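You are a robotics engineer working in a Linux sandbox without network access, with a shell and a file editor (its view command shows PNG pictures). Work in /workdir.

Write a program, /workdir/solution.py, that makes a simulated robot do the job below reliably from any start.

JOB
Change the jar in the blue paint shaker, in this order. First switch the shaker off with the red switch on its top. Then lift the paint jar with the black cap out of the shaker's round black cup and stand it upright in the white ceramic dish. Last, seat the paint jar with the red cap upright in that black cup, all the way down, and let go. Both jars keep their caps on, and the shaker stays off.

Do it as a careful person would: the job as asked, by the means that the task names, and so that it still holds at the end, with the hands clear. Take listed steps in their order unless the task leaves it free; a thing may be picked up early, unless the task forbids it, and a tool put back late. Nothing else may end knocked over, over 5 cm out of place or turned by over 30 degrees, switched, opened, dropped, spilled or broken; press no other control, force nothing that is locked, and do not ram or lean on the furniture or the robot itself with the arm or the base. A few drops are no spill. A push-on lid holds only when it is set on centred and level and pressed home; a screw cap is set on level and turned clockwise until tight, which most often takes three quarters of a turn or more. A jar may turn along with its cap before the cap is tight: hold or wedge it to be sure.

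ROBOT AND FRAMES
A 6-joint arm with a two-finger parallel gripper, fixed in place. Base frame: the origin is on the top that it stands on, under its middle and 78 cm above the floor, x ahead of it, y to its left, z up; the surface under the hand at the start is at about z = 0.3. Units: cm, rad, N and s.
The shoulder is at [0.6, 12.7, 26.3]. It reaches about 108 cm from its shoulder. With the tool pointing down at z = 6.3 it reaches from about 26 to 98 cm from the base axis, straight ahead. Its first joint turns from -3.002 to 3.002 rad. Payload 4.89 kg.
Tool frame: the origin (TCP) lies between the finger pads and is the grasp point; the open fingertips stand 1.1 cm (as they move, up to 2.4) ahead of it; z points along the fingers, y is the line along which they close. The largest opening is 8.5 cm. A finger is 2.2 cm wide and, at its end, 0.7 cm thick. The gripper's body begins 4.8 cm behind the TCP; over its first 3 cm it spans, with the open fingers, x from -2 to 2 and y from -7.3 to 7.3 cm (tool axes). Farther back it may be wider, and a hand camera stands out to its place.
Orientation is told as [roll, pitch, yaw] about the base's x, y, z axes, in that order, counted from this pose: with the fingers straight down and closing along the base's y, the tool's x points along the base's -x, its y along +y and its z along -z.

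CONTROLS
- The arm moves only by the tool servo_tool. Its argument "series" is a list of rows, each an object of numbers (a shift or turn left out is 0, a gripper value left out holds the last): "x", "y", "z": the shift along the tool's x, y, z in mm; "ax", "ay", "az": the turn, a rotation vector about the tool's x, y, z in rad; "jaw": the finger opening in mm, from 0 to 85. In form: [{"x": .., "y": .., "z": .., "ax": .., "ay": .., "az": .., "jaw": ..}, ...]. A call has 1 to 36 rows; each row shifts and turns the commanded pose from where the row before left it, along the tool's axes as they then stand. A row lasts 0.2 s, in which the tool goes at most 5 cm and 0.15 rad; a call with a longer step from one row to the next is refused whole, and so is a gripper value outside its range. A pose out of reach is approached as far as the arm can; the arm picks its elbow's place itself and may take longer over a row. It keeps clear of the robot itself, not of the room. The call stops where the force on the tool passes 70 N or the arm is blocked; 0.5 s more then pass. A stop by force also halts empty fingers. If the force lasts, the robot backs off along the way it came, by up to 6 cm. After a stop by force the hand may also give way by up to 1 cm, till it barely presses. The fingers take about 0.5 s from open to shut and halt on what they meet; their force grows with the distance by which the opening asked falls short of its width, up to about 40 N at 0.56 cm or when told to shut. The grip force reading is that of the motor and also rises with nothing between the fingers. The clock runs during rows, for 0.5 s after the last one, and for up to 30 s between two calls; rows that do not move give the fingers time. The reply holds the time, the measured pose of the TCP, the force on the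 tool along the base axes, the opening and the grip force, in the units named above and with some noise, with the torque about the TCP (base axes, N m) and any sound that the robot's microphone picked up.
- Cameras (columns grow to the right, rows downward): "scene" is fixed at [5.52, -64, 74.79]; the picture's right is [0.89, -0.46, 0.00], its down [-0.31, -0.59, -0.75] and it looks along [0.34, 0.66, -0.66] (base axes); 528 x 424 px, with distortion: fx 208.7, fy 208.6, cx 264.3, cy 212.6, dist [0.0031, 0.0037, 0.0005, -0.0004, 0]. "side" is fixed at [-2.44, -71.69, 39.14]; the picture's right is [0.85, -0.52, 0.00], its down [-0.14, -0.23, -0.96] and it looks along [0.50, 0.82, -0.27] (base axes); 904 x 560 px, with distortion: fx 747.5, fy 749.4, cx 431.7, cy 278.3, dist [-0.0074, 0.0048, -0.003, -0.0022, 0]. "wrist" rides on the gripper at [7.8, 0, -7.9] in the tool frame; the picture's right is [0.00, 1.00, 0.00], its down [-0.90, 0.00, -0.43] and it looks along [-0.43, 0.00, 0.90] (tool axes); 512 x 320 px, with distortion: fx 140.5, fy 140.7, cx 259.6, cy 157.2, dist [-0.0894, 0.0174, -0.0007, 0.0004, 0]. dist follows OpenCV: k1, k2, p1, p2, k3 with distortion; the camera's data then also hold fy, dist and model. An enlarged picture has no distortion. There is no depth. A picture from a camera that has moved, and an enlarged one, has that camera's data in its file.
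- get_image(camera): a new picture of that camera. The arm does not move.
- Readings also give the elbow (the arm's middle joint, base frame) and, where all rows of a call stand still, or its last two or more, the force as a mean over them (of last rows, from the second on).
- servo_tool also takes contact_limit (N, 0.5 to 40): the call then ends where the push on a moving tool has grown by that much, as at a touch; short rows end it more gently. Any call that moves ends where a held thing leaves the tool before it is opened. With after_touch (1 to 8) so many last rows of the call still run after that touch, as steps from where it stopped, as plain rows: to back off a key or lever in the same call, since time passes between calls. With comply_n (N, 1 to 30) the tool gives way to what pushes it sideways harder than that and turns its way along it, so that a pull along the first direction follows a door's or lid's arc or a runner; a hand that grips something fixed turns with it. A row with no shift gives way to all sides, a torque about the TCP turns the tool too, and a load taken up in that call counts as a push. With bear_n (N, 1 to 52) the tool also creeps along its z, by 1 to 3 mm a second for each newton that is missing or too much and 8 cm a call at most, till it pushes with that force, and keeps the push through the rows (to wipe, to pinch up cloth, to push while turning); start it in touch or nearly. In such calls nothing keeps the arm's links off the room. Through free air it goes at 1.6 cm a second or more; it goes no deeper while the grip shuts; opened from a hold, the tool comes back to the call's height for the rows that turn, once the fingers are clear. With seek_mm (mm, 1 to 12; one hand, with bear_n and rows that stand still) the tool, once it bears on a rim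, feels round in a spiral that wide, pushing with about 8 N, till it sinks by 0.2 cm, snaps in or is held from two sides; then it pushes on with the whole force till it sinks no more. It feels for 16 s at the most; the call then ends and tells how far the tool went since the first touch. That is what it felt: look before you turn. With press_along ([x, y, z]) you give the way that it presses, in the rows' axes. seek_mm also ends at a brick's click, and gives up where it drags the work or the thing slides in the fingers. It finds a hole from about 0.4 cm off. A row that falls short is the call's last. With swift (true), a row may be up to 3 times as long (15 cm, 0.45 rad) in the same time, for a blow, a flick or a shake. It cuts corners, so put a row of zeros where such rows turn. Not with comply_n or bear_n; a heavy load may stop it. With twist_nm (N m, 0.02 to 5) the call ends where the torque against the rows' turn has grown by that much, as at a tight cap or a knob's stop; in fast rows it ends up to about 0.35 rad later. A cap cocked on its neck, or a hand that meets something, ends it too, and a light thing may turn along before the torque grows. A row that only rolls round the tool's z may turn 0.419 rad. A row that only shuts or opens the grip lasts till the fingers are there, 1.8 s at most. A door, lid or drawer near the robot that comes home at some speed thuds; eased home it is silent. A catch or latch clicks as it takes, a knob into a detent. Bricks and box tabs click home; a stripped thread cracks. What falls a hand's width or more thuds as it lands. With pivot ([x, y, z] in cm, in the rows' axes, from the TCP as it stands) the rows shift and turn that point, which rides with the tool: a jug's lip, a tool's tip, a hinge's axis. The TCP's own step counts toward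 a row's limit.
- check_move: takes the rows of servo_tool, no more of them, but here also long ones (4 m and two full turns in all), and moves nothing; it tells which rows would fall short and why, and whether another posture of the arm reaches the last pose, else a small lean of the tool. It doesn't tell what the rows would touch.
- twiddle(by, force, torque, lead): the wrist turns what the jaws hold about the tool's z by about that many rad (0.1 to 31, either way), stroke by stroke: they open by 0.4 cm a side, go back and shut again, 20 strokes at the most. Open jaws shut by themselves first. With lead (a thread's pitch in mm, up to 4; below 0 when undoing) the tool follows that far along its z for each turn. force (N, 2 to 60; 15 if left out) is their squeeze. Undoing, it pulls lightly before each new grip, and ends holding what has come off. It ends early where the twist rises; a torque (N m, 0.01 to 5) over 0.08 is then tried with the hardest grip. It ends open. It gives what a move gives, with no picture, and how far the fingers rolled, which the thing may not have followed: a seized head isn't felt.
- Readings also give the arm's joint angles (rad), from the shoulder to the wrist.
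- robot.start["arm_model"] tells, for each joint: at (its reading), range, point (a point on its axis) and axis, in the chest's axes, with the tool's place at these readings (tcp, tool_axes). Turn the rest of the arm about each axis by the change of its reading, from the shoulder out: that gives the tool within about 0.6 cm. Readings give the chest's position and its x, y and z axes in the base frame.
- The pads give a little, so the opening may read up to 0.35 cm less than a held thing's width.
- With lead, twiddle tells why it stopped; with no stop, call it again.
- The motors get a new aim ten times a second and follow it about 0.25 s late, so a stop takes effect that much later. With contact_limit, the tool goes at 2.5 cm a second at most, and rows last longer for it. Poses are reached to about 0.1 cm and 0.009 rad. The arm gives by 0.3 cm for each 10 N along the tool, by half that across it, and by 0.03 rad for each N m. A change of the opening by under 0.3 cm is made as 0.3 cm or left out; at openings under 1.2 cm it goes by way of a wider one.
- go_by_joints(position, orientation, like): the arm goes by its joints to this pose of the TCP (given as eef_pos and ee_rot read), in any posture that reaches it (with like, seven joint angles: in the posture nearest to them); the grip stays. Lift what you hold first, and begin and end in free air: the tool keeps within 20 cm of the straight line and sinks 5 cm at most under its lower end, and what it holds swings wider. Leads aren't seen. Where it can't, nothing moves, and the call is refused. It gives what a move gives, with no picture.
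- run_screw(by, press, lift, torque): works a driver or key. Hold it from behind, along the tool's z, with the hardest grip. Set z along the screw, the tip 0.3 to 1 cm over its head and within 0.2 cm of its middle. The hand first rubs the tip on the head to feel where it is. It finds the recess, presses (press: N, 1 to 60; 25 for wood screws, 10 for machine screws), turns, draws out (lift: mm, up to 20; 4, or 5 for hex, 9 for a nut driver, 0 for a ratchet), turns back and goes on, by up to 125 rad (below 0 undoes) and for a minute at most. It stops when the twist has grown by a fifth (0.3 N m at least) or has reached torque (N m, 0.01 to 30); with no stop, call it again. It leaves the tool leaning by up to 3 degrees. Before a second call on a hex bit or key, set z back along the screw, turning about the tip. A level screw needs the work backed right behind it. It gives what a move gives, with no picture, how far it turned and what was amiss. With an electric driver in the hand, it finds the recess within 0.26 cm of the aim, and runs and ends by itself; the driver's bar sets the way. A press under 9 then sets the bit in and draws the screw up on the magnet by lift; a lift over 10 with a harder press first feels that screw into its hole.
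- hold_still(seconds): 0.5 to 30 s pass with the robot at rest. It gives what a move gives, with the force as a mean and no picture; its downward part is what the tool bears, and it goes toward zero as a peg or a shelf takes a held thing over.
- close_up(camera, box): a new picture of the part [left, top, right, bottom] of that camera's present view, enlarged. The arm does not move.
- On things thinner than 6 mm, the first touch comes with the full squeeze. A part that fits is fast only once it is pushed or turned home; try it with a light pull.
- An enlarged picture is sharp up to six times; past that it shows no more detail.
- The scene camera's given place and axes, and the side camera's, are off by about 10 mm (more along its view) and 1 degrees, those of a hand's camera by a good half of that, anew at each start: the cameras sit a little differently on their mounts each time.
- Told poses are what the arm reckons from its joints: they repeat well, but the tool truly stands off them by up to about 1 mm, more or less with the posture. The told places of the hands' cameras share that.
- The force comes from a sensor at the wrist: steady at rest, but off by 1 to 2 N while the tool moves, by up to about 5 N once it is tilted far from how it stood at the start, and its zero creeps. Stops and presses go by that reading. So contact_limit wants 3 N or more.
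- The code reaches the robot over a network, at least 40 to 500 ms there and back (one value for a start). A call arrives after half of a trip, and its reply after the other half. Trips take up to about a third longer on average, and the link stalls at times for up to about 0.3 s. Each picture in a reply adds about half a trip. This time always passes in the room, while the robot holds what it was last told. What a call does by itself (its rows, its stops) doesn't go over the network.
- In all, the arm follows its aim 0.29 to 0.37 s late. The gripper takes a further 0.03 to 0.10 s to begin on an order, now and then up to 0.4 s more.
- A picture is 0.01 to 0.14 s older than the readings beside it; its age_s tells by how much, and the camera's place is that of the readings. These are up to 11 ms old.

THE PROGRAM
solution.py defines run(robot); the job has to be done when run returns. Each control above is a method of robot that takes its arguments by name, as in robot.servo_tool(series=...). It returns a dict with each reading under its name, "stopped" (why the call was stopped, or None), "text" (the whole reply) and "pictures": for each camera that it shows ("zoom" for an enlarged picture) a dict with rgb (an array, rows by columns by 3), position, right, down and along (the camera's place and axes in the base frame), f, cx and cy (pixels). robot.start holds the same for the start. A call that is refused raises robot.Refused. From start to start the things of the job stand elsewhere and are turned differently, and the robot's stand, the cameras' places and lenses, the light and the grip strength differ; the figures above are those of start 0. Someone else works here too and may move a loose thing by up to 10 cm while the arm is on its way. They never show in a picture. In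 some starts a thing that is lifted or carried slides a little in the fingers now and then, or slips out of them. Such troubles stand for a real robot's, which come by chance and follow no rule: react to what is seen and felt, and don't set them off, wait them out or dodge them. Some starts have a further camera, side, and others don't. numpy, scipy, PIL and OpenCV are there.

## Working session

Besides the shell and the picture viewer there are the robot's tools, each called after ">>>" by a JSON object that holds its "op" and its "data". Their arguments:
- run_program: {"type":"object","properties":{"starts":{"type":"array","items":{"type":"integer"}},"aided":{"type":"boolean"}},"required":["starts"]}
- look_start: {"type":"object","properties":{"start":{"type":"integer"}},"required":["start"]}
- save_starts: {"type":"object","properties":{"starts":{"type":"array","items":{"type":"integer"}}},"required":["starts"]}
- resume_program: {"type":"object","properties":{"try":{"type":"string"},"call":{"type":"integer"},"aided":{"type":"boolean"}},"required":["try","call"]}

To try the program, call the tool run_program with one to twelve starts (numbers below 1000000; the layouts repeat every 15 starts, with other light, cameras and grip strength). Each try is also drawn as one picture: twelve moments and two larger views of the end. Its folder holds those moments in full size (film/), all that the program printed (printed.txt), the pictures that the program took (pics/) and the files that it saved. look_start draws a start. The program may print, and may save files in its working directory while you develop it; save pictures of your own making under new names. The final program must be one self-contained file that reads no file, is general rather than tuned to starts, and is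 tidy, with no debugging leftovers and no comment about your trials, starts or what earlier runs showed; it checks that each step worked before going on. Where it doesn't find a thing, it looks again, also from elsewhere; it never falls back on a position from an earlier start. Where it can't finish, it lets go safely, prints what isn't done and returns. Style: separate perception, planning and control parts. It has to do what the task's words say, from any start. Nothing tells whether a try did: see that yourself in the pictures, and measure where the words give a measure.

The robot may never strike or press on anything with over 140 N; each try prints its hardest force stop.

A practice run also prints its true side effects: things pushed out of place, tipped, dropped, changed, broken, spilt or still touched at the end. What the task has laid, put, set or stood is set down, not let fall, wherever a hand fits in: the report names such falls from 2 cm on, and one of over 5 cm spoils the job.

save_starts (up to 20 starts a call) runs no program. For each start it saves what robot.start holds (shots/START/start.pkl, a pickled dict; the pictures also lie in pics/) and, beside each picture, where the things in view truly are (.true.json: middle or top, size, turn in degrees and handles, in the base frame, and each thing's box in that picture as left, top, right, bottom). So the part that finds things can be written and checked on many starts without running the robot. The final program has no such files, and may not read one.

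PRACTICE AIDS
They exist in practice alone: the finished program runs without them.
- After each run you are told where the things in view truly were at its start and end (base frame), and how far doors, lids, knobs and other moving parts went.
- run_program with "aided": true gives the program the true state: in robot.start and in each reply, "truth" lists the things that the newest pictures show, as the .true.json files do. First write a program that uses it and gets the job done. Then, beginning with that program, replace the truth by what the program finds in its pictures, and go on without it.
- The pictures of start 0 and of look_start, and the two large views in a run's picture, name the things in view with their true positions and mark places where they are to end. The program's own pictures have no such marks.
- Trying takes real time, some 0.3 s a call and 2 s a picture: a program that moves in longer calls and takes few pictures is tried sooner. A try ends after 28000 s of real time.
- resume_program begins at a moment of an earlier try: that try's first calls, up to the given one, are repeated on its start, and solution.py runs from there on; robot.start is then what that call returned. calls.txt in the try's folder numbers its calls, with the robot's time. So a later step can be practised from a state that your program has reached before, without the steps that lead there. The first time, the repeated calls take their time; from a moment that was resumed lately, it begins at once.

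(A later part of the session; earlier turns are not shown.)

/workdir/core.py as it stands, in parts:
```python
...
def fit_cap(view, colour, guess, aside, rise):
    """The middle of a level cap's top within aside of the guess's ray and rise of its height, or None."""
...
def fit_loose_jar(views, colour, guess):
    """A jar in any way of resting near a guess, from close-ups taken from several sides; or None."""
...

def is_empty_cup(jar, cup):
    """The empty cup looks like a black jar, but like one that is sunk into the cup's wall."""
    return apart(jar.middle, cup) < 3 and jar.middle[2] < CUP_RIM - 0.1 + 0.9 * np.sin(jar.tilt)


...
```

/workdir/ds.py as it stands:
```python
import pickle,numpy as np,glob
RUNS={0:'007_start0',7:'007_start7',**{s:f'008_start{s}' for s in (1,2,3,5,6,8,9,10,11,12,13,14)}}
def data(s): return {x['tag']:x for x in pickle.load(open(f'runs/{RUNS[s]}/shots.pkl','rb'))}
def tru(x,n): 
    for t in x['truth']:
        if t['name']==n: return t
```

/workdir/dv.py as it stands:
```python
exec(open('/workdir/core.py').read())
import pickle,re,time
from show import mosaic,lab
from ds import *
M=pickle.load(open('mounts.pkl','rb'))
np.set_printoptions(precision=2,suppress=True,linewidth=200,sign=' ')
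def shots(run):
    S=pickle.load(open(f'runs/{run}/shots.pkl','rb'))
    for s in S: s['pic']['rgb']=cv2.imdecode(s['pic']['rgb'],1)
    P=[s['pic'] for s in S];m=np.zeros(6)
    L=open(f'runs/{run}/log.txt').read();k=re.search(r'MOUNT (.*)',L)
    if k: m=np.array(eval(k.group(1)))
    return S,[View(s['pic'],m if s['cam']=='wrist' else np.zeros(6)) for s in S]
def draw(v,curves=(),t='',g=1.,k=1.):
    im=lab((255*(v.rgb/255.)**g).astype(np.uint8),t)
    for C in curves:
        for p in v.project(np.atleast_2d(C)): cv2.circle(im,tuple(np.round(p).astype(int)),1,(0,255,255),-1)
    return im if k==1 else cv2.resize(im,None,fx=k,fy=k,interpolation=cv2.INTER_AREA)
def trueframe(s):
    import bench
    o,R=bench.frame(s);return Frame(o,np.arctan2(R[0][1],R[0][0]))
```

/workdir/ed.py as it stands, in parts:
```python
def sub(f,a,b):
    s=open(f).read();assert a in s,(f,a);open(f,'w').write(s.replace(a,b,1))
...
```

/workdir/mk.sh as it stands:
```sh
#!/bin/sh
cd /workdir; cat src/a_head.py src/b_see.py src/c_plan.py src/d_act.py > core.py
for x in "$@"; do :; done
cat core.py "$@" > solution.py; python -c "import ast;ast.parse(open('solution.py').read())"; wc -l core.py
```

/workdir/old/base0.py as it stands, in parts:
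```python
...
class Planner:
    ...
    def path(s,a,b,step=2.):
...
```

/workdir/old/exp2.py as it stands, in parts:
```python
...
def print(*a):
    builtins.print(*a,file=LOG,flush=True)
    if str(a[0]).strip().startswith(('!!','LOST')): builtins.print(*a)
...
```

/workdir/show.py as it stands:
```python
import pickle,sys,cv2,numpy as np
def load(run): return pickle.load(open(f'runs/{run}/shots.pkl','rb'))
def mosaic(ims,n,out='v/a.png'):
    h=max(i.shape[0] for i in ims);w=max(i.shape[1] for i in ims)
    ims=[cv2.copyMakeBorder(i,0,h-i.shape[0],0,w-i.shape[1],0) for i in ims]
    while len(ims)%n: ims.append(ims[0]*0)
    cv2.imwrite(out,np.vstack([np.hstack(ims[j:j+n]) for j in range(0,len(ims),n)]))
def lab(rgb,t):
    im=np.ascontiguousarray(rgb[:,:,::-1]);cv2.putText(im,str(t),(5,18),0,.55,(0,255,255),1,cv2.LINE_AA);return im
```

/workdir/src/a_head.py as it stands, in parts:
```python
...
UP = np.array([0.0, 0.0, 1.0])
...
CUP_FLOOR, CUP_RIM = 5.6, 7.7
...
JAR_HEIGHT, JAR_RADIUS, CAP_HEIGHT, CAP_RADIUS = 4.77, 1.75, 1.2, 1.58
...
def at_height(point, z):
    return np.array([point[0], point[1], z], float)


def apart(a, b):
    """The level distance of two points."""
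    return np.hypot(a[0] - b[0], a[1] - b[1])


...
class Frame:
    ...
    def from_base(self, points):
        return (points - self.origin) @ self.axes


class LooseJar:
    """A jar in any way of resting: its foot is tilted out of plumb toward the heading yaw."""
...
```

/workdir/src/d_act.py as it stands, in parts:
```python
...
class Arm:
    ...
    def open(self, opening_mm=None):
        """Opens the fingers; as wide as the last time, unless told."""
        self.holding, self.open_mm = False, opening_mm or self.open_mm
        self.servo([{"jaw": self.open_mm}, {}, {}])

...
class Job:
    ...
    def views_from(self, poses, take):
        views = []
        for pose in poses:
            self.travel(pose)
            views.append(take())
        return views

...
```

```bash
cd /workdir && cat src/d_act.py
```

```text
# ---------------------------------------------------------------- control

class Arm:
    """Moves the hand, and notices where a move falls short or a jar leaves the fingers."""

    def __init__(self, robot):
        self.robot, self.reading = robot, robot.start
        self.holding = self.wary = False
        self.open_mm = JAW_OPEN_MM

    @property
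    def axes(self):
        return Rotation.from_euler("xyz", self.reading["ee_rot"]).as_matrix() @ np.diag([-1.0, 1.0, -1.0])

    @property
    def pose(self):
        _, y, z = self.axes.T
        joints = self.reading["joint angles"]
        wound = joints[0] - joints[-1]
        yaw = wound + wrapped(np.arctan2(-y[0], y[1]) - wound)
        return Pose(self.reading["eef_pos"], yaw, np.arctan2(z[0] * np.cos(yaw) + z[1] * np.sin(yaw), -z[2]))

    def in_base(self, point):
        return self.reading["eef_pos"] + self.axes @ point

    def in_tool(self, point):
        return (point - self.reading["eef_pos"]) @ self.axes

    def servo(self, rows, **options):
        self.reading = self.robot.servo_tool(series=rows, **options)
        self._check_hold()
        return self.reading["stopped"]

    def wait(self, seconds):
        self.reading = self.robot.hold_still(seconds=seconds)
        self._check_hold()

    def _check_hold(self):
        if self.holding and self.reading["opening"] < 2.5:
            self.holding = False
            raise Trouble("the jar slipped out of the fingers")

    def _rows(self, poses, speed, eased):
        """Servo rows along the poses at a speed in cm/s."""
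        path = np.array([pose.row() for pose in [self.pose] + poses])
        legs = np.diff(path, axis=0)
        needs = np.maximum(norm(legs[:, :3], axis=1) / (0.2 * speed), norm(legs[:, 3:], axis=1) / 0.12)
        run = np.r_[0, np.cumsum(needs + 1e-9)]
        pace = np.ones(int(run[-1]) + 1)
        if eased and len(pace) > 2:
            pace = np.r_[1 / 3, 2 / 3, pace[2:], 2 / 3, 1 / 3]
        stations = np.array([np.interp(np.cumsum(pace) / pace.sum() * run[-1], run, column) for column in path.T]).T
        rows, place, axes = [], path[0, :3], self.axes
        for station in stations:
            next_axes = tool_axes(*station[3:])
            step = np.r_[10 * (station[:3] - place) @ axes, Rotation.from_matrix(axes.T @ next_axes).as_rotvec()]
            rows.append(dict(zip(("x", "y", "z", "ax", "ay", "az"), map(float, step))))
            place, axes = station[:3], next_axes
        return rows

    def _run(self, rows, **options):
        """Runs rows, as many to a call as it takes; tells whether one was stopped."""
        return any(self.servo(rows[i:i + 36], **options) for i in range(0, len(rows), 36))

    def _check_arrival(self, pose):
        miss = self.pose.row() - pose.row()
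        if norm(miss[:3]) > 0.8 or norm(miss[3:]) > 0.08:
            raise Trouble("the arm did not get to its aim")

    def move(self, poses, speed=12.0, tight=False):
        """Goes through free air; at a feeling pace where room is tight, or once something has been in the way."""
        start, wary = self.pose, self.wary or tight
        rows = self._rows(poses, 2.5 if wary else speed, eased=not wary)
        if self._run(rows, **({"contact_limit": 10} if wary else {})):
            self.wary, here = True, self.pose
            passed = int(np.argmin([norm(pose.place - here.place) for pose in poses]))
            self._run(self._rows(([start] + poses)[passed::-1][:3], 4.0, eased=True))
            raise Trouble("the arm was stopped on its way")
        self._check_arrival(poses[-1])

    def feel(self, poses, force, speed):
        """Goes slowly along poses; tells whether it touched something before the last."""
        touched = self._run(self._rows(poses, speed, eased=False), contact_limit=force)
        if not touched:
            self._check_arrival(poses[-1])
        return touched

    def creep(self, *poses):
        """Goes slowly among things, none of which it should touch."""
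        if self.feel(list(poses), 8, speed=2.5):
            raise Trouble("the hand met something")

    def nudge(self, by):
        """Makes a small, slow shift that a touch does not end."""
        self._run(self._rows([self.pose.shifted(by)], 2.0, eased=False))

    def rise_to(self, z):
        """Goes straight up until the grip point is at least this high."""
        missing = z - self.in_base(GRIP_POINT)[2]
        if missing > 0.3:
            self.move([self.pose.shifted(missing * UP)], speed=6)

    def open(self, opening_mm=None):
        """Opens the fingers; as wide as the last time, unless told."""
        self.holding, self.open_mm = False, opening_mm or self.open_mm
        self.servo([{"jaw": self.open_mm}, {}, {}])

    def shut(self):
        self.servo([{"jaw": 0}, {}, {}])

    def grip_jar(self):
        self.shut()
        if not 2.9 < self.reading["opening"] < (3.8 if self.open_mm == JAW_OPEN_MM else JAR_HEIGHT + 0.4):
            raise Trouble("the fingers did not close on the jar")
        self.holding = True


class Job:
    """The steps of the job; each looks before it acts and checks what it did."""

    def __init__(self, robot):
        self.start, self.arm = robot.start, Arm(robot)
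        self.eyes = Eyes(robot, self.arm)
        self.planner = None
        self.finders = {"shaker": self.eyes.shakers, "dish": self.eyes.dishes,
                        "black jar": partial(self.eyes.jars, "black"), "red jar": partial(self.eyes.jars, "red")}
        self.seen, self.left_at = {}, {}
        self.carried = self.taken_at = None

    # Getting about and finding things.

    def travel(self, pose):
        self.arm.rise_to(CARRY_HEIGHT - 1.5)
        route = self.planner.route(self.arm.pose, pose)
        self.arm.move(route, tight=self.planner.is_tight(route))

    def first_sight_of_shaker(self):
        """The shaker's frame as all cameras see it from the start; the hand turns if none does."""
        for turn in (0.0, 0.5, -1.0):
            if turn:
                here = self.arm.pose
                self.arm.creep(Pose(here.place, here.yaw + turn, here.lean))
            sights = [sight for camera in self.eyes.cameras for sight in islice(self.eyes.weighed_shakers(camera), 1)]
            if sights:
                frames, weights = zip(*sights)
                best = frames[np.argmax(weights)]
                offsets = np.array([[*(frame.origin - best.origin), wrapped(frame.yaw - best.yaw)] for frame in frames])
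                mean = np.average(offsets, axis=0, weights=weights * (abs(offsets) < [8, 8, 1, 0.2]).all(1))
                return Frame(best.origin + mean[:3], best.yaw + mean[3])
        raise Trouble("the shaker is not to be seen")

    def calibrate(self):
        """Finds how the wrist camera sits, by viewing spots of the open bench from several sides until it is sure."""
        pictures, spots = [], []
        for poses in self.planner.lookouts():
            self.travel(Pose(poses[0].place, self.arm.pose.yaw, self.arm.pose.lean))
            for pose in poses:
                self.arm.move([pose])
                self.arm.wait(0.5)
                spots.append(at_height(poses[0].place, 0.2))
                pictures.append(self.eyes.enlarged(spots[-1], pose.place[2] / 2 + 4))
            mount = fit_mount(pictures, spots)
            if mount is not None:
                self.eyes.mounts["wrist"] = mount
                return
        raise Trouble("the wrist camera could not be calibrated")

    def pose_over(self, name, thing):
        foot = {"shaker": CUP_FLOOR, "dish": 0.0}.get(name, -JAR_HEIGHT)
        return self.planner.hover_pose(thing.origin + (foot + JAR_HEIGHT) * UP)

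    def sightings(self, name):
        """Looks for a thing with every camera, first from here and then from other poses."""
        for pose in [None] + [pose for poses in self.planner.lookouts() for pose in poses[::2]]:
            if pose is not None:
                self.travel(pose)
            for camera in self.eyes.cameras:
                yield from (thing for thing in self.finders[name](camera)
                            if self.planner.has_room(self.pose_over(name, thing)))
        raise Trouble(f"the {name} is not to be seen")

    def approach(self, name, pose_at=None):
        """Goes over a thing, following it if it has been moved, and gives it as seen from there."""
        pose_at = pose_at or partial(self.pose_over, name)
        sightings, hint, missed = self.sightings(name), self.seen[name], []
        for _ in range(12):
            while (hint is None or not self.planner.has_room(pose_at(hint))
                   or sum(apart(hint.origin, place) < 4 for place in missed) > 1):
                hint = next(sightings)
            self.seen[name] = hint
            self.travel(pose_at(hint))
            thing = next(self.finders[name]("wrist", hint), None)
            if thing is not None and apart(thing.origin, hint.origin) < 2:
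                self.seen[name] = thing
                return thing
            if thing is None:
                missed.append(hint.origin)
                self.planner.shun(self.arm.pose)
            hint = thing
        raise Trouble(f"the {name} is not where it was seen")

    def cup(self, rise=0.7):
        """The middle of the cup's mouth. Like a jar's, its distance is told by its size, so that their errors match."""
        middle = self.eyes.cup(self.seen["shaker"], rise)
        if middle is None:
            raise Trouble("the cup is not to be seen")
        return middle

    # Handling a jar.

    def leave(self, colour, top):
        """Notes where a jar is to be looked for next."""
        self.seen[f"{colour} jar"], self.left_at[colour] = Frame(top), top

    def lift(self, colour):
        """Grips a jar and raises it; until it is off its floor, the force is too unsteady to feel by."""
        self.arm.grip_jar()
        self.carried, self.taken_at = colour, self.arm.pose
        self.arm.nudge(0.4 * UP)
        self.arm.creep(self.taken_at.shifted(2.6 * UP))
        self.arm.rise_to(CARRY_HEIGHT)

    def views_from(self, poses, take):
        views = []
        for pose in poses:
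            self.travel(pose)
            views.append(take())
        return views

    def find_loose(self, colour):
        """Searches round the place where a jar was left, and tells from several sides how it rests; or gives None."""
        last, cup = self.left_at[colour], self.planner.shaker.origin
        ruled_out = list(self.planner.shaker.to_base(POTS))
        for lookout in filter(None, [self.planner.views_round(last)] + self.planner.lookouts()):
            for spot in shared_blobs(self.views_from(lookout, self.eyes.look), colour, last):
                poses = self.planner.views_round(spot)
                if not poses or any(apart(spot, place) < 2.5 for place in ruled_out):
                    continue
                ruled_out.append(spot)
                jar = fit_loose_jar(self.views_from(poses, partial(self.eyes.close_up, spot, 6)), colour, spot)
                if jar and not (colour == "black" and is_empty_cup(jar, cup)):
                    self.leave(colour, jar.middle + JAR_HEIGHT / 2 * UP)
                    return jar
        return None

    def stand_up(self, colour, jar):
        """Takes a toppled jar to the clear mat, and there turns it upright if the grip allows."""
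        dish, other = (self.seen[name].origin for name in ("dish", "red jar" if colour == "black" else "black jar"))
        grip, opening, to_foot = self.planner.toppled_grip(jar, dish, other)
        stand = self.planner.laying_pose(grip.lean, jar.tilt, to_foot, dish, other)
        self.travel(grip.carrying())
        self.arm.open(opening)
        self.arm.creep(grip)
        try:
            self.lift(colour)
            self.travel(stand.carrying())
            if not self.arm.feel([stand.shifted(-UP)], 4, speed=1.2):
                raise Trouble("there is nothing under the jar")
        except Trouble:
            self.put_back()
            raise
        self.let_go()

    def set_right(self, colour):
        """Sees to it that a jar which was dropped, or could not be taken, is upright."""
        for _ in range(5):
            jar = self.find_loose(colour)
            if jar is None or jar.tilt < UPRIGHT_WITHIN:
                return
            self.stand_up(colour, jar)
        raise Trouble(f"the {colour} jar does not stay upright")

    def pick_up(self, colour):
        """Finds a jar, takes it by its cap and lifts it to carrying height."""
        if colour in self.left_at:
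            self.set_right(colour)
        top = self.approach(f"{colour} jar").origin
        self.left_at.setdefault(colour, top)
        self.arm.open(JAW_OPEN_MM)
        yaw = self.arm.pose.yaw
        self.arm.creep(*[Pose.gripping(at_height(top, z), yaw, GRIP_LEAN) for z in (CARRY_HEIGHT, top[2] + 2.6)])
        top = self.eyes.cap(colour, top)
        if top is None:
            raise Trouble(f"the {colour} cap is not under the hand")
        self.arm.creep(*[Pose.gripping(top + z * UP, yaw, GRIP_LEAN) for z in (2.0, -GRIP_BELOW_TOP)])
        between = self.eyes.cap(colour, top)
        if between is None or apart(between, top) > 0.7:
            raise Trouble(f"the {colour} cap is not between the fingers")
        self.lift(colour)

    def held_foot(self):
        """Where the held jar's foot is, after leaning the hand to set right a jar that has tipped."""
        for _ in range(3):
            grip, here = self.arm.in_base(GRIP_POINT), self.arm.pose
            held = self.eyes.held_jar(self.carried)
            if held is None:
                raise Trouble(f"the {self.carried} jar is not seen in the fingers")
            foot, axis = held
            tipped = axis @ [np.cos(here.yaw), np.sin(here.yaw), 0]
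            if abs(tipped) < 0.12:
                return foot
            self.arm.creep(Pose.gripping(grip, here.yaw, np.clip(here.lean + tipped, -0.4, 0.8)))
        raise Trouble(f"the {self.carried} jar hangs askew in the fingers")

    def bring_foot(self, aim):
        """Brings the held jar's foot to a point; it rises before it goes sideways, and sinks after."""
        here, shift = self.arm.pose, aim - self.held_foot()
        self.arm.creep(here.shifted(at_height(shift, 0) if shift[2] < 0 else shift[2] * UP), here.shifted(shift))

    def lower_onto(self, floor, foot):
        """Lowers the held jar, whose foot is at that point, until it touches; gives how far short of the floor."""
        before = self.arm.pose
        if not self.arm.feel([before.shifted((floor - 0.8 - foot[2]) * UP)], 5, speed=1.2):
            raise Trouble("there is nothing under the jar")
        return (foot + self.arm.pose.place - before.place)[2] - floor

    def let_go(self):
        self.leave(self.carried, self.arm.in_base(GRIP_POINT) + GRIP_BELOW_TOP * UP)
        self.carried = None
        self.arm.open()
        self.arm.creep(self.arm.pose.shifted(2.6 * UP))

    def set_in_dish(self):
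        dish = self.approach("dish").origin
        self.bring_foot(at_height(dish, DISH_RIM + 1.0))
        if fit_rim(self.eyes.close_up(dish, 9), dish, 1.5, 0.6) is None:
            raise Trouble("the dish is not under the jar")
        if self.lower_onto(DISH_FLOOR, self.held_foot()) > 1.0:
            raise Trouble("the jar did not come to rest on the dish's floor")
        self.let_go()

    def line_up(self, aim):
        """Shifts the held jar over an aim in the cup; gives the height of the cup's floor, and the jar's foot."""
        for _ in range(4):
            foot, mouth = self.held_foot(), self.cup()
            miss = at_height(Frame(mouth, self.arm.pose.yaw).to_base((*aim, 0)) - foot, 0)
            if norm(miss) < 0.06:
                break
            self.arm.creep(self.arm.pose.shifted(miss))
            foot = foot + miss
        return mouth[2] - CUP_DEPTH, foot

    def set_in_cup(self):
        """Lowers the jar straight in. If it meets the rim it is lifted and aimed anew, as a push aside would tip it."""
        self.approach("shaker")
        for aim in CUP_AIMS:
            self.bring_foot(self.cup() + 0.9 * UP)
            if self.lower_onto(*self.line_up(aim)) < 0.6:
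                self.let_go()
                return
            self.arm.creep(self.arm.pose.shifted(2.6 * UP))
        raise Trouble("the jar does not go down into the cup")

    def check_stands(self, colour, floor, leeway):
        """Makes sure that a jar stands under the hand, with its foot near that point; gives its top."""
        top = self.eyes.cap(colour, floor + JAR_HEIGHT * UP)
        if top is None or apart(top, floor) > leeway or abs(top[2] - JAR_HEIGHT - floor[2]) > 0.6:
            raise Trouble(f"the {colour} jar does not stand where it should")
        return top

    def check_still(self):
        """Makes sure that the cup keeps its place over uneven spans of time."""
        cups = []
        for seconds in (0.8, 0.54, 0.61):
            self.arm.wait(seconds)
            cups.append(self.cup(rise=0))
        if max(apart(a, b) for a, b in combinations(cups, 2)) > 0.15:
            raise Trouble("the shaker still runs")

    # The steps.

    def survey(self):
        if self.planner is None:
            self.seen["shaker"] = self.first_sight_of_shaker()
            self.planner = Planner(self.start, self.seen["shaker"])
        self.calibrate()
        for name in ("dish", "red jar"):
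            self.seen[name] = next(self.sightings(name))

    def switch_off(self):
        shaker = self.approach("shaker", self.planner.switch_view)
        if apart(shaker.origin, self.planner.shaker.origin) < 6.5:
            self.planner.anchor(shaker)
        self.arm.shut()
        self.arm.creep(self.planner.switch_pose(shaker), self.planner.switch_pose(shaker, 9.0))
        pressed = self.arm.feel([self.planner.switch_pose(shaker, 7.0)], 8, speed=0.8)
        self.arm.move([self.planner.switch_pose(shaker)], speed=6)
        self.arm.open(JAW_OPEN_MM)
        if not pressed:
            raise Trouble("the fingers did not meet the switch")
        self.check_still()
        self.seen["black jar"] = Frame(at_height(shaker.origin, CUP_FLOOR + JAR_HEIGHT))

    def move_black_jar(self):
        if self.carried is None:
            self.pick_up("black")
        self.set_in_dish()
        self.check_stands("black", self.approach("dish").origin, 1.2)

    def seat_red_jar(self):
        if self.carried is None:
            self.pick_up("red")
        self.set_in_cup()
        if self.eyes.tilt(self.check_stands("red", self.cup() - CUP_DEPTH * UP, 0.5)) > UPRIGHT_WITHIN:
            raise Trouble("the red jar is wedged askew in the cup")

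    def leave_it_off(self):
        try:
            self.check_still()
        except Trouble:
            self.switch_off()
        self.arm.rise_to(CARRY_HEIGHT)

    # After a trouble.

    def back_off(self):
        """Notes where a jar was lost, and draws the hand up out of the way; more upright, if it can't rise as it is."""
        if self.carried is not None and not self.arm.holding:
            self.leave(self.carried, at_height(self.arm.in_base(GRIP_POINT), JAR_HEIGHT))
            self.carried = None
            self.arm.wait(2.0)
        elif self.planner is not None:
            self.planner.shun(self.arm.pose)
        if not self.arm.holding:
            self.arm.open()
        try:
            self.arm.rise_to(CARRY_HEIGHT)
        except Trouble:
            here = self.arm.pose
            self.arm.creep(Pose(here.place + 3 * UP, here.yaw, here.lean / 2))

    def put_back(self):
        """Sets a jar that is still held down where it was taken, or else under the hand, and lets go."""
        if not self.arm.holding:
            return
        with suppress(Trouble):
            self.travel(self.taken_at.carrying())
        with suppress(Trouble):
            here = self.arm.pose
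            self.arm.feel([Pose(at_height(here.place, 2.4), here.yaw, here.lean)], 5, speed=1.2)
        self.let_go()

    def attempt(self, name, step, times=7):
        """Tries a step until it works; tells whether it did."""
        for _ in range(times):
            try:
                step()
                return True
            except (Trouble, self.arm.robot.Refused) as trouble:
                print(f"Trying to {name}: {trouble}.")
                with suppress(Trouble):
                    self.back_off()
        return False


def run(robot):
    job = Job(robot)
    steps = [("find the way about the bench", job.survey), ("switch the shaker off", job.switch_off),
             ("stand the black jar in the dish", job.move_black_jar), ("seat the red jar in the cup", job.seat_red_jar),
             ("check that the shaker has stayed off", job.leave_it_off)]
    while steps and job.attempt(*steps[0]):
        steps.pop(0)
    if steps:
        job.attempt("let go safely", job.put_back, times=2)
        print("Not done: " + "; ".join(name for name, _ in steps) + ".")
    else:
        print("Done.")
```

```bash
cd /workdir && cat t98.py; cat src/z_dev.py; cat src/z_drop2.py; cat ed.py; ls runs | tail -40
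```

```text
from dv import *
import glob,os
from multiprocessing import Pool
jobs=[]
for d in sorted(glob.glob('runs/0[1-4]*_start*')):
    if not os.path.exists(d+'/shots.pkl') or not os.path.exists(d+'/log.txt'): continue
    L=open(d+'/log.txt').read();s=int(d.split('start')[1]);F=trueframe(s)
    if 'MOUNT' not in L: continue
    for a,b,c,g in re.findall(r'fit_loose_jar \(V(\d+), V(\d+), V(\d+)\) black \[([^\]]*)\] -> \.',L):
        g=np.array(g.split(),float)
        if apart(g,F.origin)<4: jobs.append((d[5:],(int(a),int(b),int(c)),g,s))
def one(j):
    S,V=shots(j[0]);F=trueframe(j[3]);W=[V[i] for i in j[1]];jar=fit_loose_jar(W,'black',j[2])
    T=[t for i in j[1] for t in S[i]['truth'] or [] if t['name']=='black paint jar']
    caps=[fit_cap(v,'black',F.origin+10.37*UP,1.0,1.2) for v in W]
    return j[0],jar and (F.from_base(jar.middle),round(np.degrees(jar.tilt))),jar and is_empty_cup(jar,F.origin),T and (F.from_base(np.array(T[0]['centre'])),T[0]['tilt']),[c if c is None else F.from_base(c) for c in caps]
print(len(jobs))
for r in Pool(2).map(one,jobs[-24:]): print(*r)


# ---- development only: logging
import pickle as _pk, traceback as _tb, functools as _ft
_LOG = open('log.txt', 'w'); _SHOTS = []
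def _fmt(x):
    if isinstance(x, Frame): return 'F(%.2f %.2f %.1f°)' % (*x.origin[:2], np.degrees(x.yaw))
    if isinstance(x, Pose): return 'P(%.2f %.2f %.2f y%.2f l%.2f)' % tuple(x.row())
    if isinstance(x, View): return 'V%d' % getattr(x, 'n', -1)
    if isinstance(x, np.ndarray): return np.array2string(x, precision=2, suppress_small=True, separator=' ').replace('\n', '') if x.size < 19 else 'arr'
    if isinstance(x, (tuple, list)): return '(' + ', '.join(map(_fmt, x[-4:])) + ')'
    if isinstance(x, (float, np.floating)): return '%.3g' % x
    if isinstance(x, (str, int, bool, np.bool_)) or x is None: return str(x)
    return '.'
def _log(*a): print(*a, file=_LOG, flush=True)
def _trace(f, name):
    @_ft.wraps(f)
    def g(*a, **k):
        r = f(*a, **k); _log('   ', name, *map(_fmt, a), '->', _fmt(r)); return r
    return g
def _enter(f, name):
    @_ft.wraps(f)
    def g(*a, **k):
        _log('#', name, *map(_fmt, a[1:])); return f(*a, **k)
    return g
for _n in [n for n in list(globals()) if n.startswith('fit_')] + ['blobs', 'circles']: globals()[_n] = _trace(globals()[_n], _n)
for _n, _f in list(vars(Job).items()):
    if callable(_f) and not _n.startswith('_') and not isinstance(_f, staticmethod) and _n not in ('over_switch',): setattr(Job, _n, _enter(_f, _n))
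_vi = View.__init__
def _vinit(self, picture, *a):
    _vi(self, picture, *a); self.n = picture.get('n', -1)
View.__init__ = _vinit
class _Proxy:
    def __init__(s, r): s.r = r; s.start = r.start; s.Refused = r.Refused; s.n = 0; s.last = r.start
    def __getattr__(s, name):
        def call(**k):
            if name == 'servo_tool' and '_meddle' in globals(): _meddle(s, k)
            r = getattr(s.r, name)(**k); s.n += 1
            if name in ('get_image', 'close_up'):
                p = list(r['pictures'].values())[0]; p['n'] = len(_SHOTS)
                _SHOTS.append(dict(tag=str(p['n']), cam=k['camera'], pic=dict(p, rgb=cv2.imencode('.png', p['rgb'])[1]), truth=r.get('truth'), read={a: b for a, b in s.last.items() if a not in ('pictures', 'arm_model', 'truth')}))
            else:
                s.last = r
                _log('  [%d]' % s.n, name[:5], len(k.get('series', '')), k.get('contact_limit', ''), 't', r['time'], r['eef_pos'], 'F', r['wrist_force'], 'op', r['opening'], r['grasp_force'], (r['stopped'] or '')[:90], r.get('heard', ''), r['text'][:600] if 'seek_mm' in k else '')
            return r
        return call
_run = run
def run(robot):
    try: _run(_Proxy(robot))
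    finally: _pk.dump(_SHOTS, open('shots.pkl', 'wb'))
_ti = Trouble.__init__
def _tinit(s, m): _ti(s, m); _log('!! TROUBLE', m)
Trouble.__init__ = _tinit
_fm = fit_mount
def fit_mount(*a):
    m = _fm(*a)
    if m is not None: _log('MOUNT', m.round(5).tolist())
    return m


# ---- development only: lets each jar fall once on its way, to practise the recovery
_pu, _count, _rng = Job.pick_up, {}, []
def _pick(self, colour):
    _pu(self, colour)
    if not _rng: _rng.append(np.random.default_rng(int(abs(self.start['pictures']['scene']['position'][0]) * 1000)))
    rng = _rng[0]
    _count[colour] = _count.get(colour, 0) + 1
    if _count[colour] > 1: return
    for _ in range(200):
        spot = self.planner.shaker.to_base([rng.uniform(-30, 3), rng.uniform(-19, 7), JAR_HEIGHT])
        goal = self.planner.hover_pose(spot)
        if self.planner.clearance(goal.row())[0] > 1.5 and apart(spot, self.planner.shaker.origin) > 2.5: break
    lean = rng.uniform(-0.1, 0.5)
    route = self.planner.route(self.arm.pose, goal); k = len(route)
    route = [Pose(p.place + 0.3 * UP, p.yaw, p.lean + (lean - p.lean) * (i + 1) / k) for i, p in enumerate(route)]
    rows = self.arm._rows(route, 12, eased=True)
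    rows[max(len(rows) - 4, 0)]['jaw'] = 40
    self.arm.holding = False
    self.arm._run(rows)
    self.arm.holding = True
    _log('DROPPED', colour, 'lean', lean, self.planner.shaker.from_base(self.arm.pose.place).round(1))
    self.arm.servo([{'jaw': 0}, {}, {}])
Job.pick_up = _pick
_fl = Job.find_loose
def _find(self, colour):
    try:
        jar = _fl(self, colour)
        if jar is None: _log('FOUND none')
        else: _log('FOUND', colour, jar.middle.round(2), 'tilt %.0f yaw %.0f' % (np.degrees(jar.tilt), np.degrees(jar.yaw)))
        return jar
    finally:
        for cam in ('wrist', 'scene'):
            self.arm.robot.get_image(camera=cam)
            T = {t['name']: t for t in _SHOTS[-1]['truth'] or []}
            if colour + ' paint jar' in T and colour + ' paint jar cap' in T:
                j, c = T[colour + ' paint jar'], T[colour + ' paint jar cap']
                d = np.array(j['centre']) - c['centre']
                _log('TRUTH', colour, j['centre'], 'tilt', j.get('tilt'), 'yaw %.0f' % np.degrees(np.arctan2(d[1], d[0])), 'local', self.planner.shaker.from_base(np.array(j['centre'])).round(1)); break
Job.find_loose = _find
shared_blobs = _trace(shared_blobs, 'shared_blobs')
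Planner.toppled_grip = _trace(Planner.toppled_grip, 'toppled_grip')
def sub(f,a,b):
    s=open(f).read();assert a in s,(f,a);open(f,'w').write(s.replace(a,b,1))
def cut(f,a,b,new):
    s=open(f).read();i=s.index(a);j=s.index(b,i) if b else len(s);open(f,'w').write(s[:i]+new+s[j:])
H,S,P,A=('/workdir/src/%s.py'%n for n in('a_head','b_see','c_plan','d_act'))
038_start134
038_start142
039_start144
039_start145
039_start146
039_start147
039_start148
039_start149
039_start150
039_start151
039_start152
039_start153
039_start154
039_start155
040_start156
040_start157
040_start158
040_start159
040_start160
040_start161
040_start162
040_start163
040_start164
040_start165
040_start166
040_start167
042_start158
043_start158
044_start100
044_start101
044_start102
044_start103
044_start104
044_start106
044_start107
044_start108
044_start109
044_start110
045_start109
046_start109
```

```bash
cd /workdir && timeout 550 python t98.py 2>&1 | cut -c1-260; cat runs/046_start109/printed.txt | head -20
```

```text
6
017_start48 (array([ 0.24,  0.96,  9.12]), 52) False (array([ 0.18,  0.84,  8.9 ]), 52) [array([-2.35, -0.4 , 11.9 ]), None, None]
019_start48 (array([ 0.27,  1.09,  9.04]), 52) False (array([ 0.18,  0.84,  8.9 ]), 52) [array([-2.36, -0.4 , 11.93]), None, array([ 0.39, -0.03,  9.09])]
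019_start55 (array([ 0.96,  0.26,  8.6 ]), 38) False (array([ 0.75,  0.2 ,  8.8 ]), 44) [array([  2.54,   1.03,  12.11]), array([-1.13,  1.46, 11.37]), None]
020_start55 (array([ 0.39,  0.04,  8.89]), 48) False (array([ 0.25, -0.  ,  8.8 ]), 49) [None, array([  0.88,   0.43,  10.67]), None]
044_start103 (array([ 0.32,  0.65,  7.91]), 23) True (array([ 0.18,  0.13,  7.8 ]), 0) [array([-0.15, -0.21, 10.53]), array([ 0.  , -0.15, 10.5 ]), array([ 0.09, -0.19, 10.52])]
044_start106 (array([-1.  , -1.52, 10.08]), 3) False (array([-0.88, -1.36,  9.9 ]), 0) [None, array([-0.99, -1.62, 12.57]), None]
```

```bash
cd /workdir && cat > e9.py <<'E'
from ed import *
sub(S,'''def is_empty_cup(jar, cup):''','''def fit_seated_jar(views, colour, cup):
    """The jar in the cup, if all views show a level cap just where a seated jar has it; else None."""
    top = at_height(cup, CUP_FLOOR + JAR_HEIGHT)
    tops = (fit_cap(view, colour, top, 1.0, 1.2) for view in views)
    if all(found is not None and norm(found - top) < 0.6 for found in tops):
        return LooseJar(top - JAR_HEIGHT / 2 * UP, -UP)
    return None


def is_empty_cup(jar, cup):''')
sub(A,'''                jar = fit_loose_jar(self.views_from(poses, partial(self.eyes.close_up, spot, 6)), colour, spot)
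''','''                views = self.views_from(poses, partial(self.eyes.close_up, spot, 6))
                jar = fit_seated_jar(views, colour, cup) or fit_loose_jar(views, colour, spot)
''')
E
python e9.py && ./mk.sh && cat > t99.py <<'E'
from dv import *
import glob,os
from multiprocessing import Pool
jobs=[]
for d in sorted(glob.glob('runs/0[1-4]*_start*')):
    if not os.path.exists(d+'/shots.pkl') or not os.path.exists(d+'/log.txt'): continue
    L=open(d+'/log.txt').read();s=int(d.split('start')[1]);F=trueframe(s)
    if 'MOUNT' not in L: continue
    for a,b,c,col,g,res in re.findall(r'fit_loose_jar \(V(\d+), V(\d+), V(\d+)\) (\w+) \[([^\]]*)\] -> (\S+)',L):
        g=np.array(g.split(),float)
        if apart(g,F.origin)<9: jobs.append((d[5:],(int(a),int(b),int(c)),g,s,col,res))
def one(j):
    S,V=shots(j[0]);F=trueframe(j[3]);W=[V[i] for i in j[1]];jar=fit_seated_jar(W,j[4],F.origin)
    T=[t for i in j[1] for t in S[i]['truth'] or [] if t['name']==j[4]+' paint jar']
    return j[0],j[4],j[5],F.from_base(j[2]).round(1),'SEATED' if jar else '-',T and (F.from_base(np.array(T[0]['centre'])).round(1),T[0]['tilt'])
print(len(jobs))
for r in Pool(2).map(one,jobs): print(*r)
E
timeout 550 python t99.py 2>&1 | cut -c1-200
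```

```text
1387 core.py
10
017_start48 black . [  0.4   1.9  10.2] - (array([ 0.2,  0.8,  8.9]), 52)
019_start48 black . [  0.3   1.8  10.2] - (array([ 0.2,  0.8,  8.9]), 52)
019_start55 black . [ 1.8 -0.3 10.2] - (array([ 0.8,  0.2,  8.8]), 44)
020_start55 black . [ 1.  -0.1 10.2] - (array([ 0.2, -0. ,  8.8]), 49)
044_start100 black . [ 0.6  4.8  8.8] - (array([-0. ,  4.8,  7. ]), 0)
044_start103 black . [ 0.1 -0.3 10.2] SEATED (array([ 0.2,  0.1,  7.8]), 0)
044_start103 black None [-4.9 -4.   1.8] - (array([ 0.2,  0.1,  7.8]), 0)
044_start103 black None [ 3.2 -4.   1.8] - (array([ 0.2,  0.1,  7.8]), 0)
044_start106 black . [-1.3 -1.8 10.2] - (array([-0.9, -1.4,  9.9]), 0)
044_start108 black . [-3.3 -7.3  1.8] - (array([-3.2, -7.2,  2.2]), 0)
```

```bash
cd /workdir && ./mk.sh src/z_dev.py src/z_drop2.py
```

```text
1387 core.py
```

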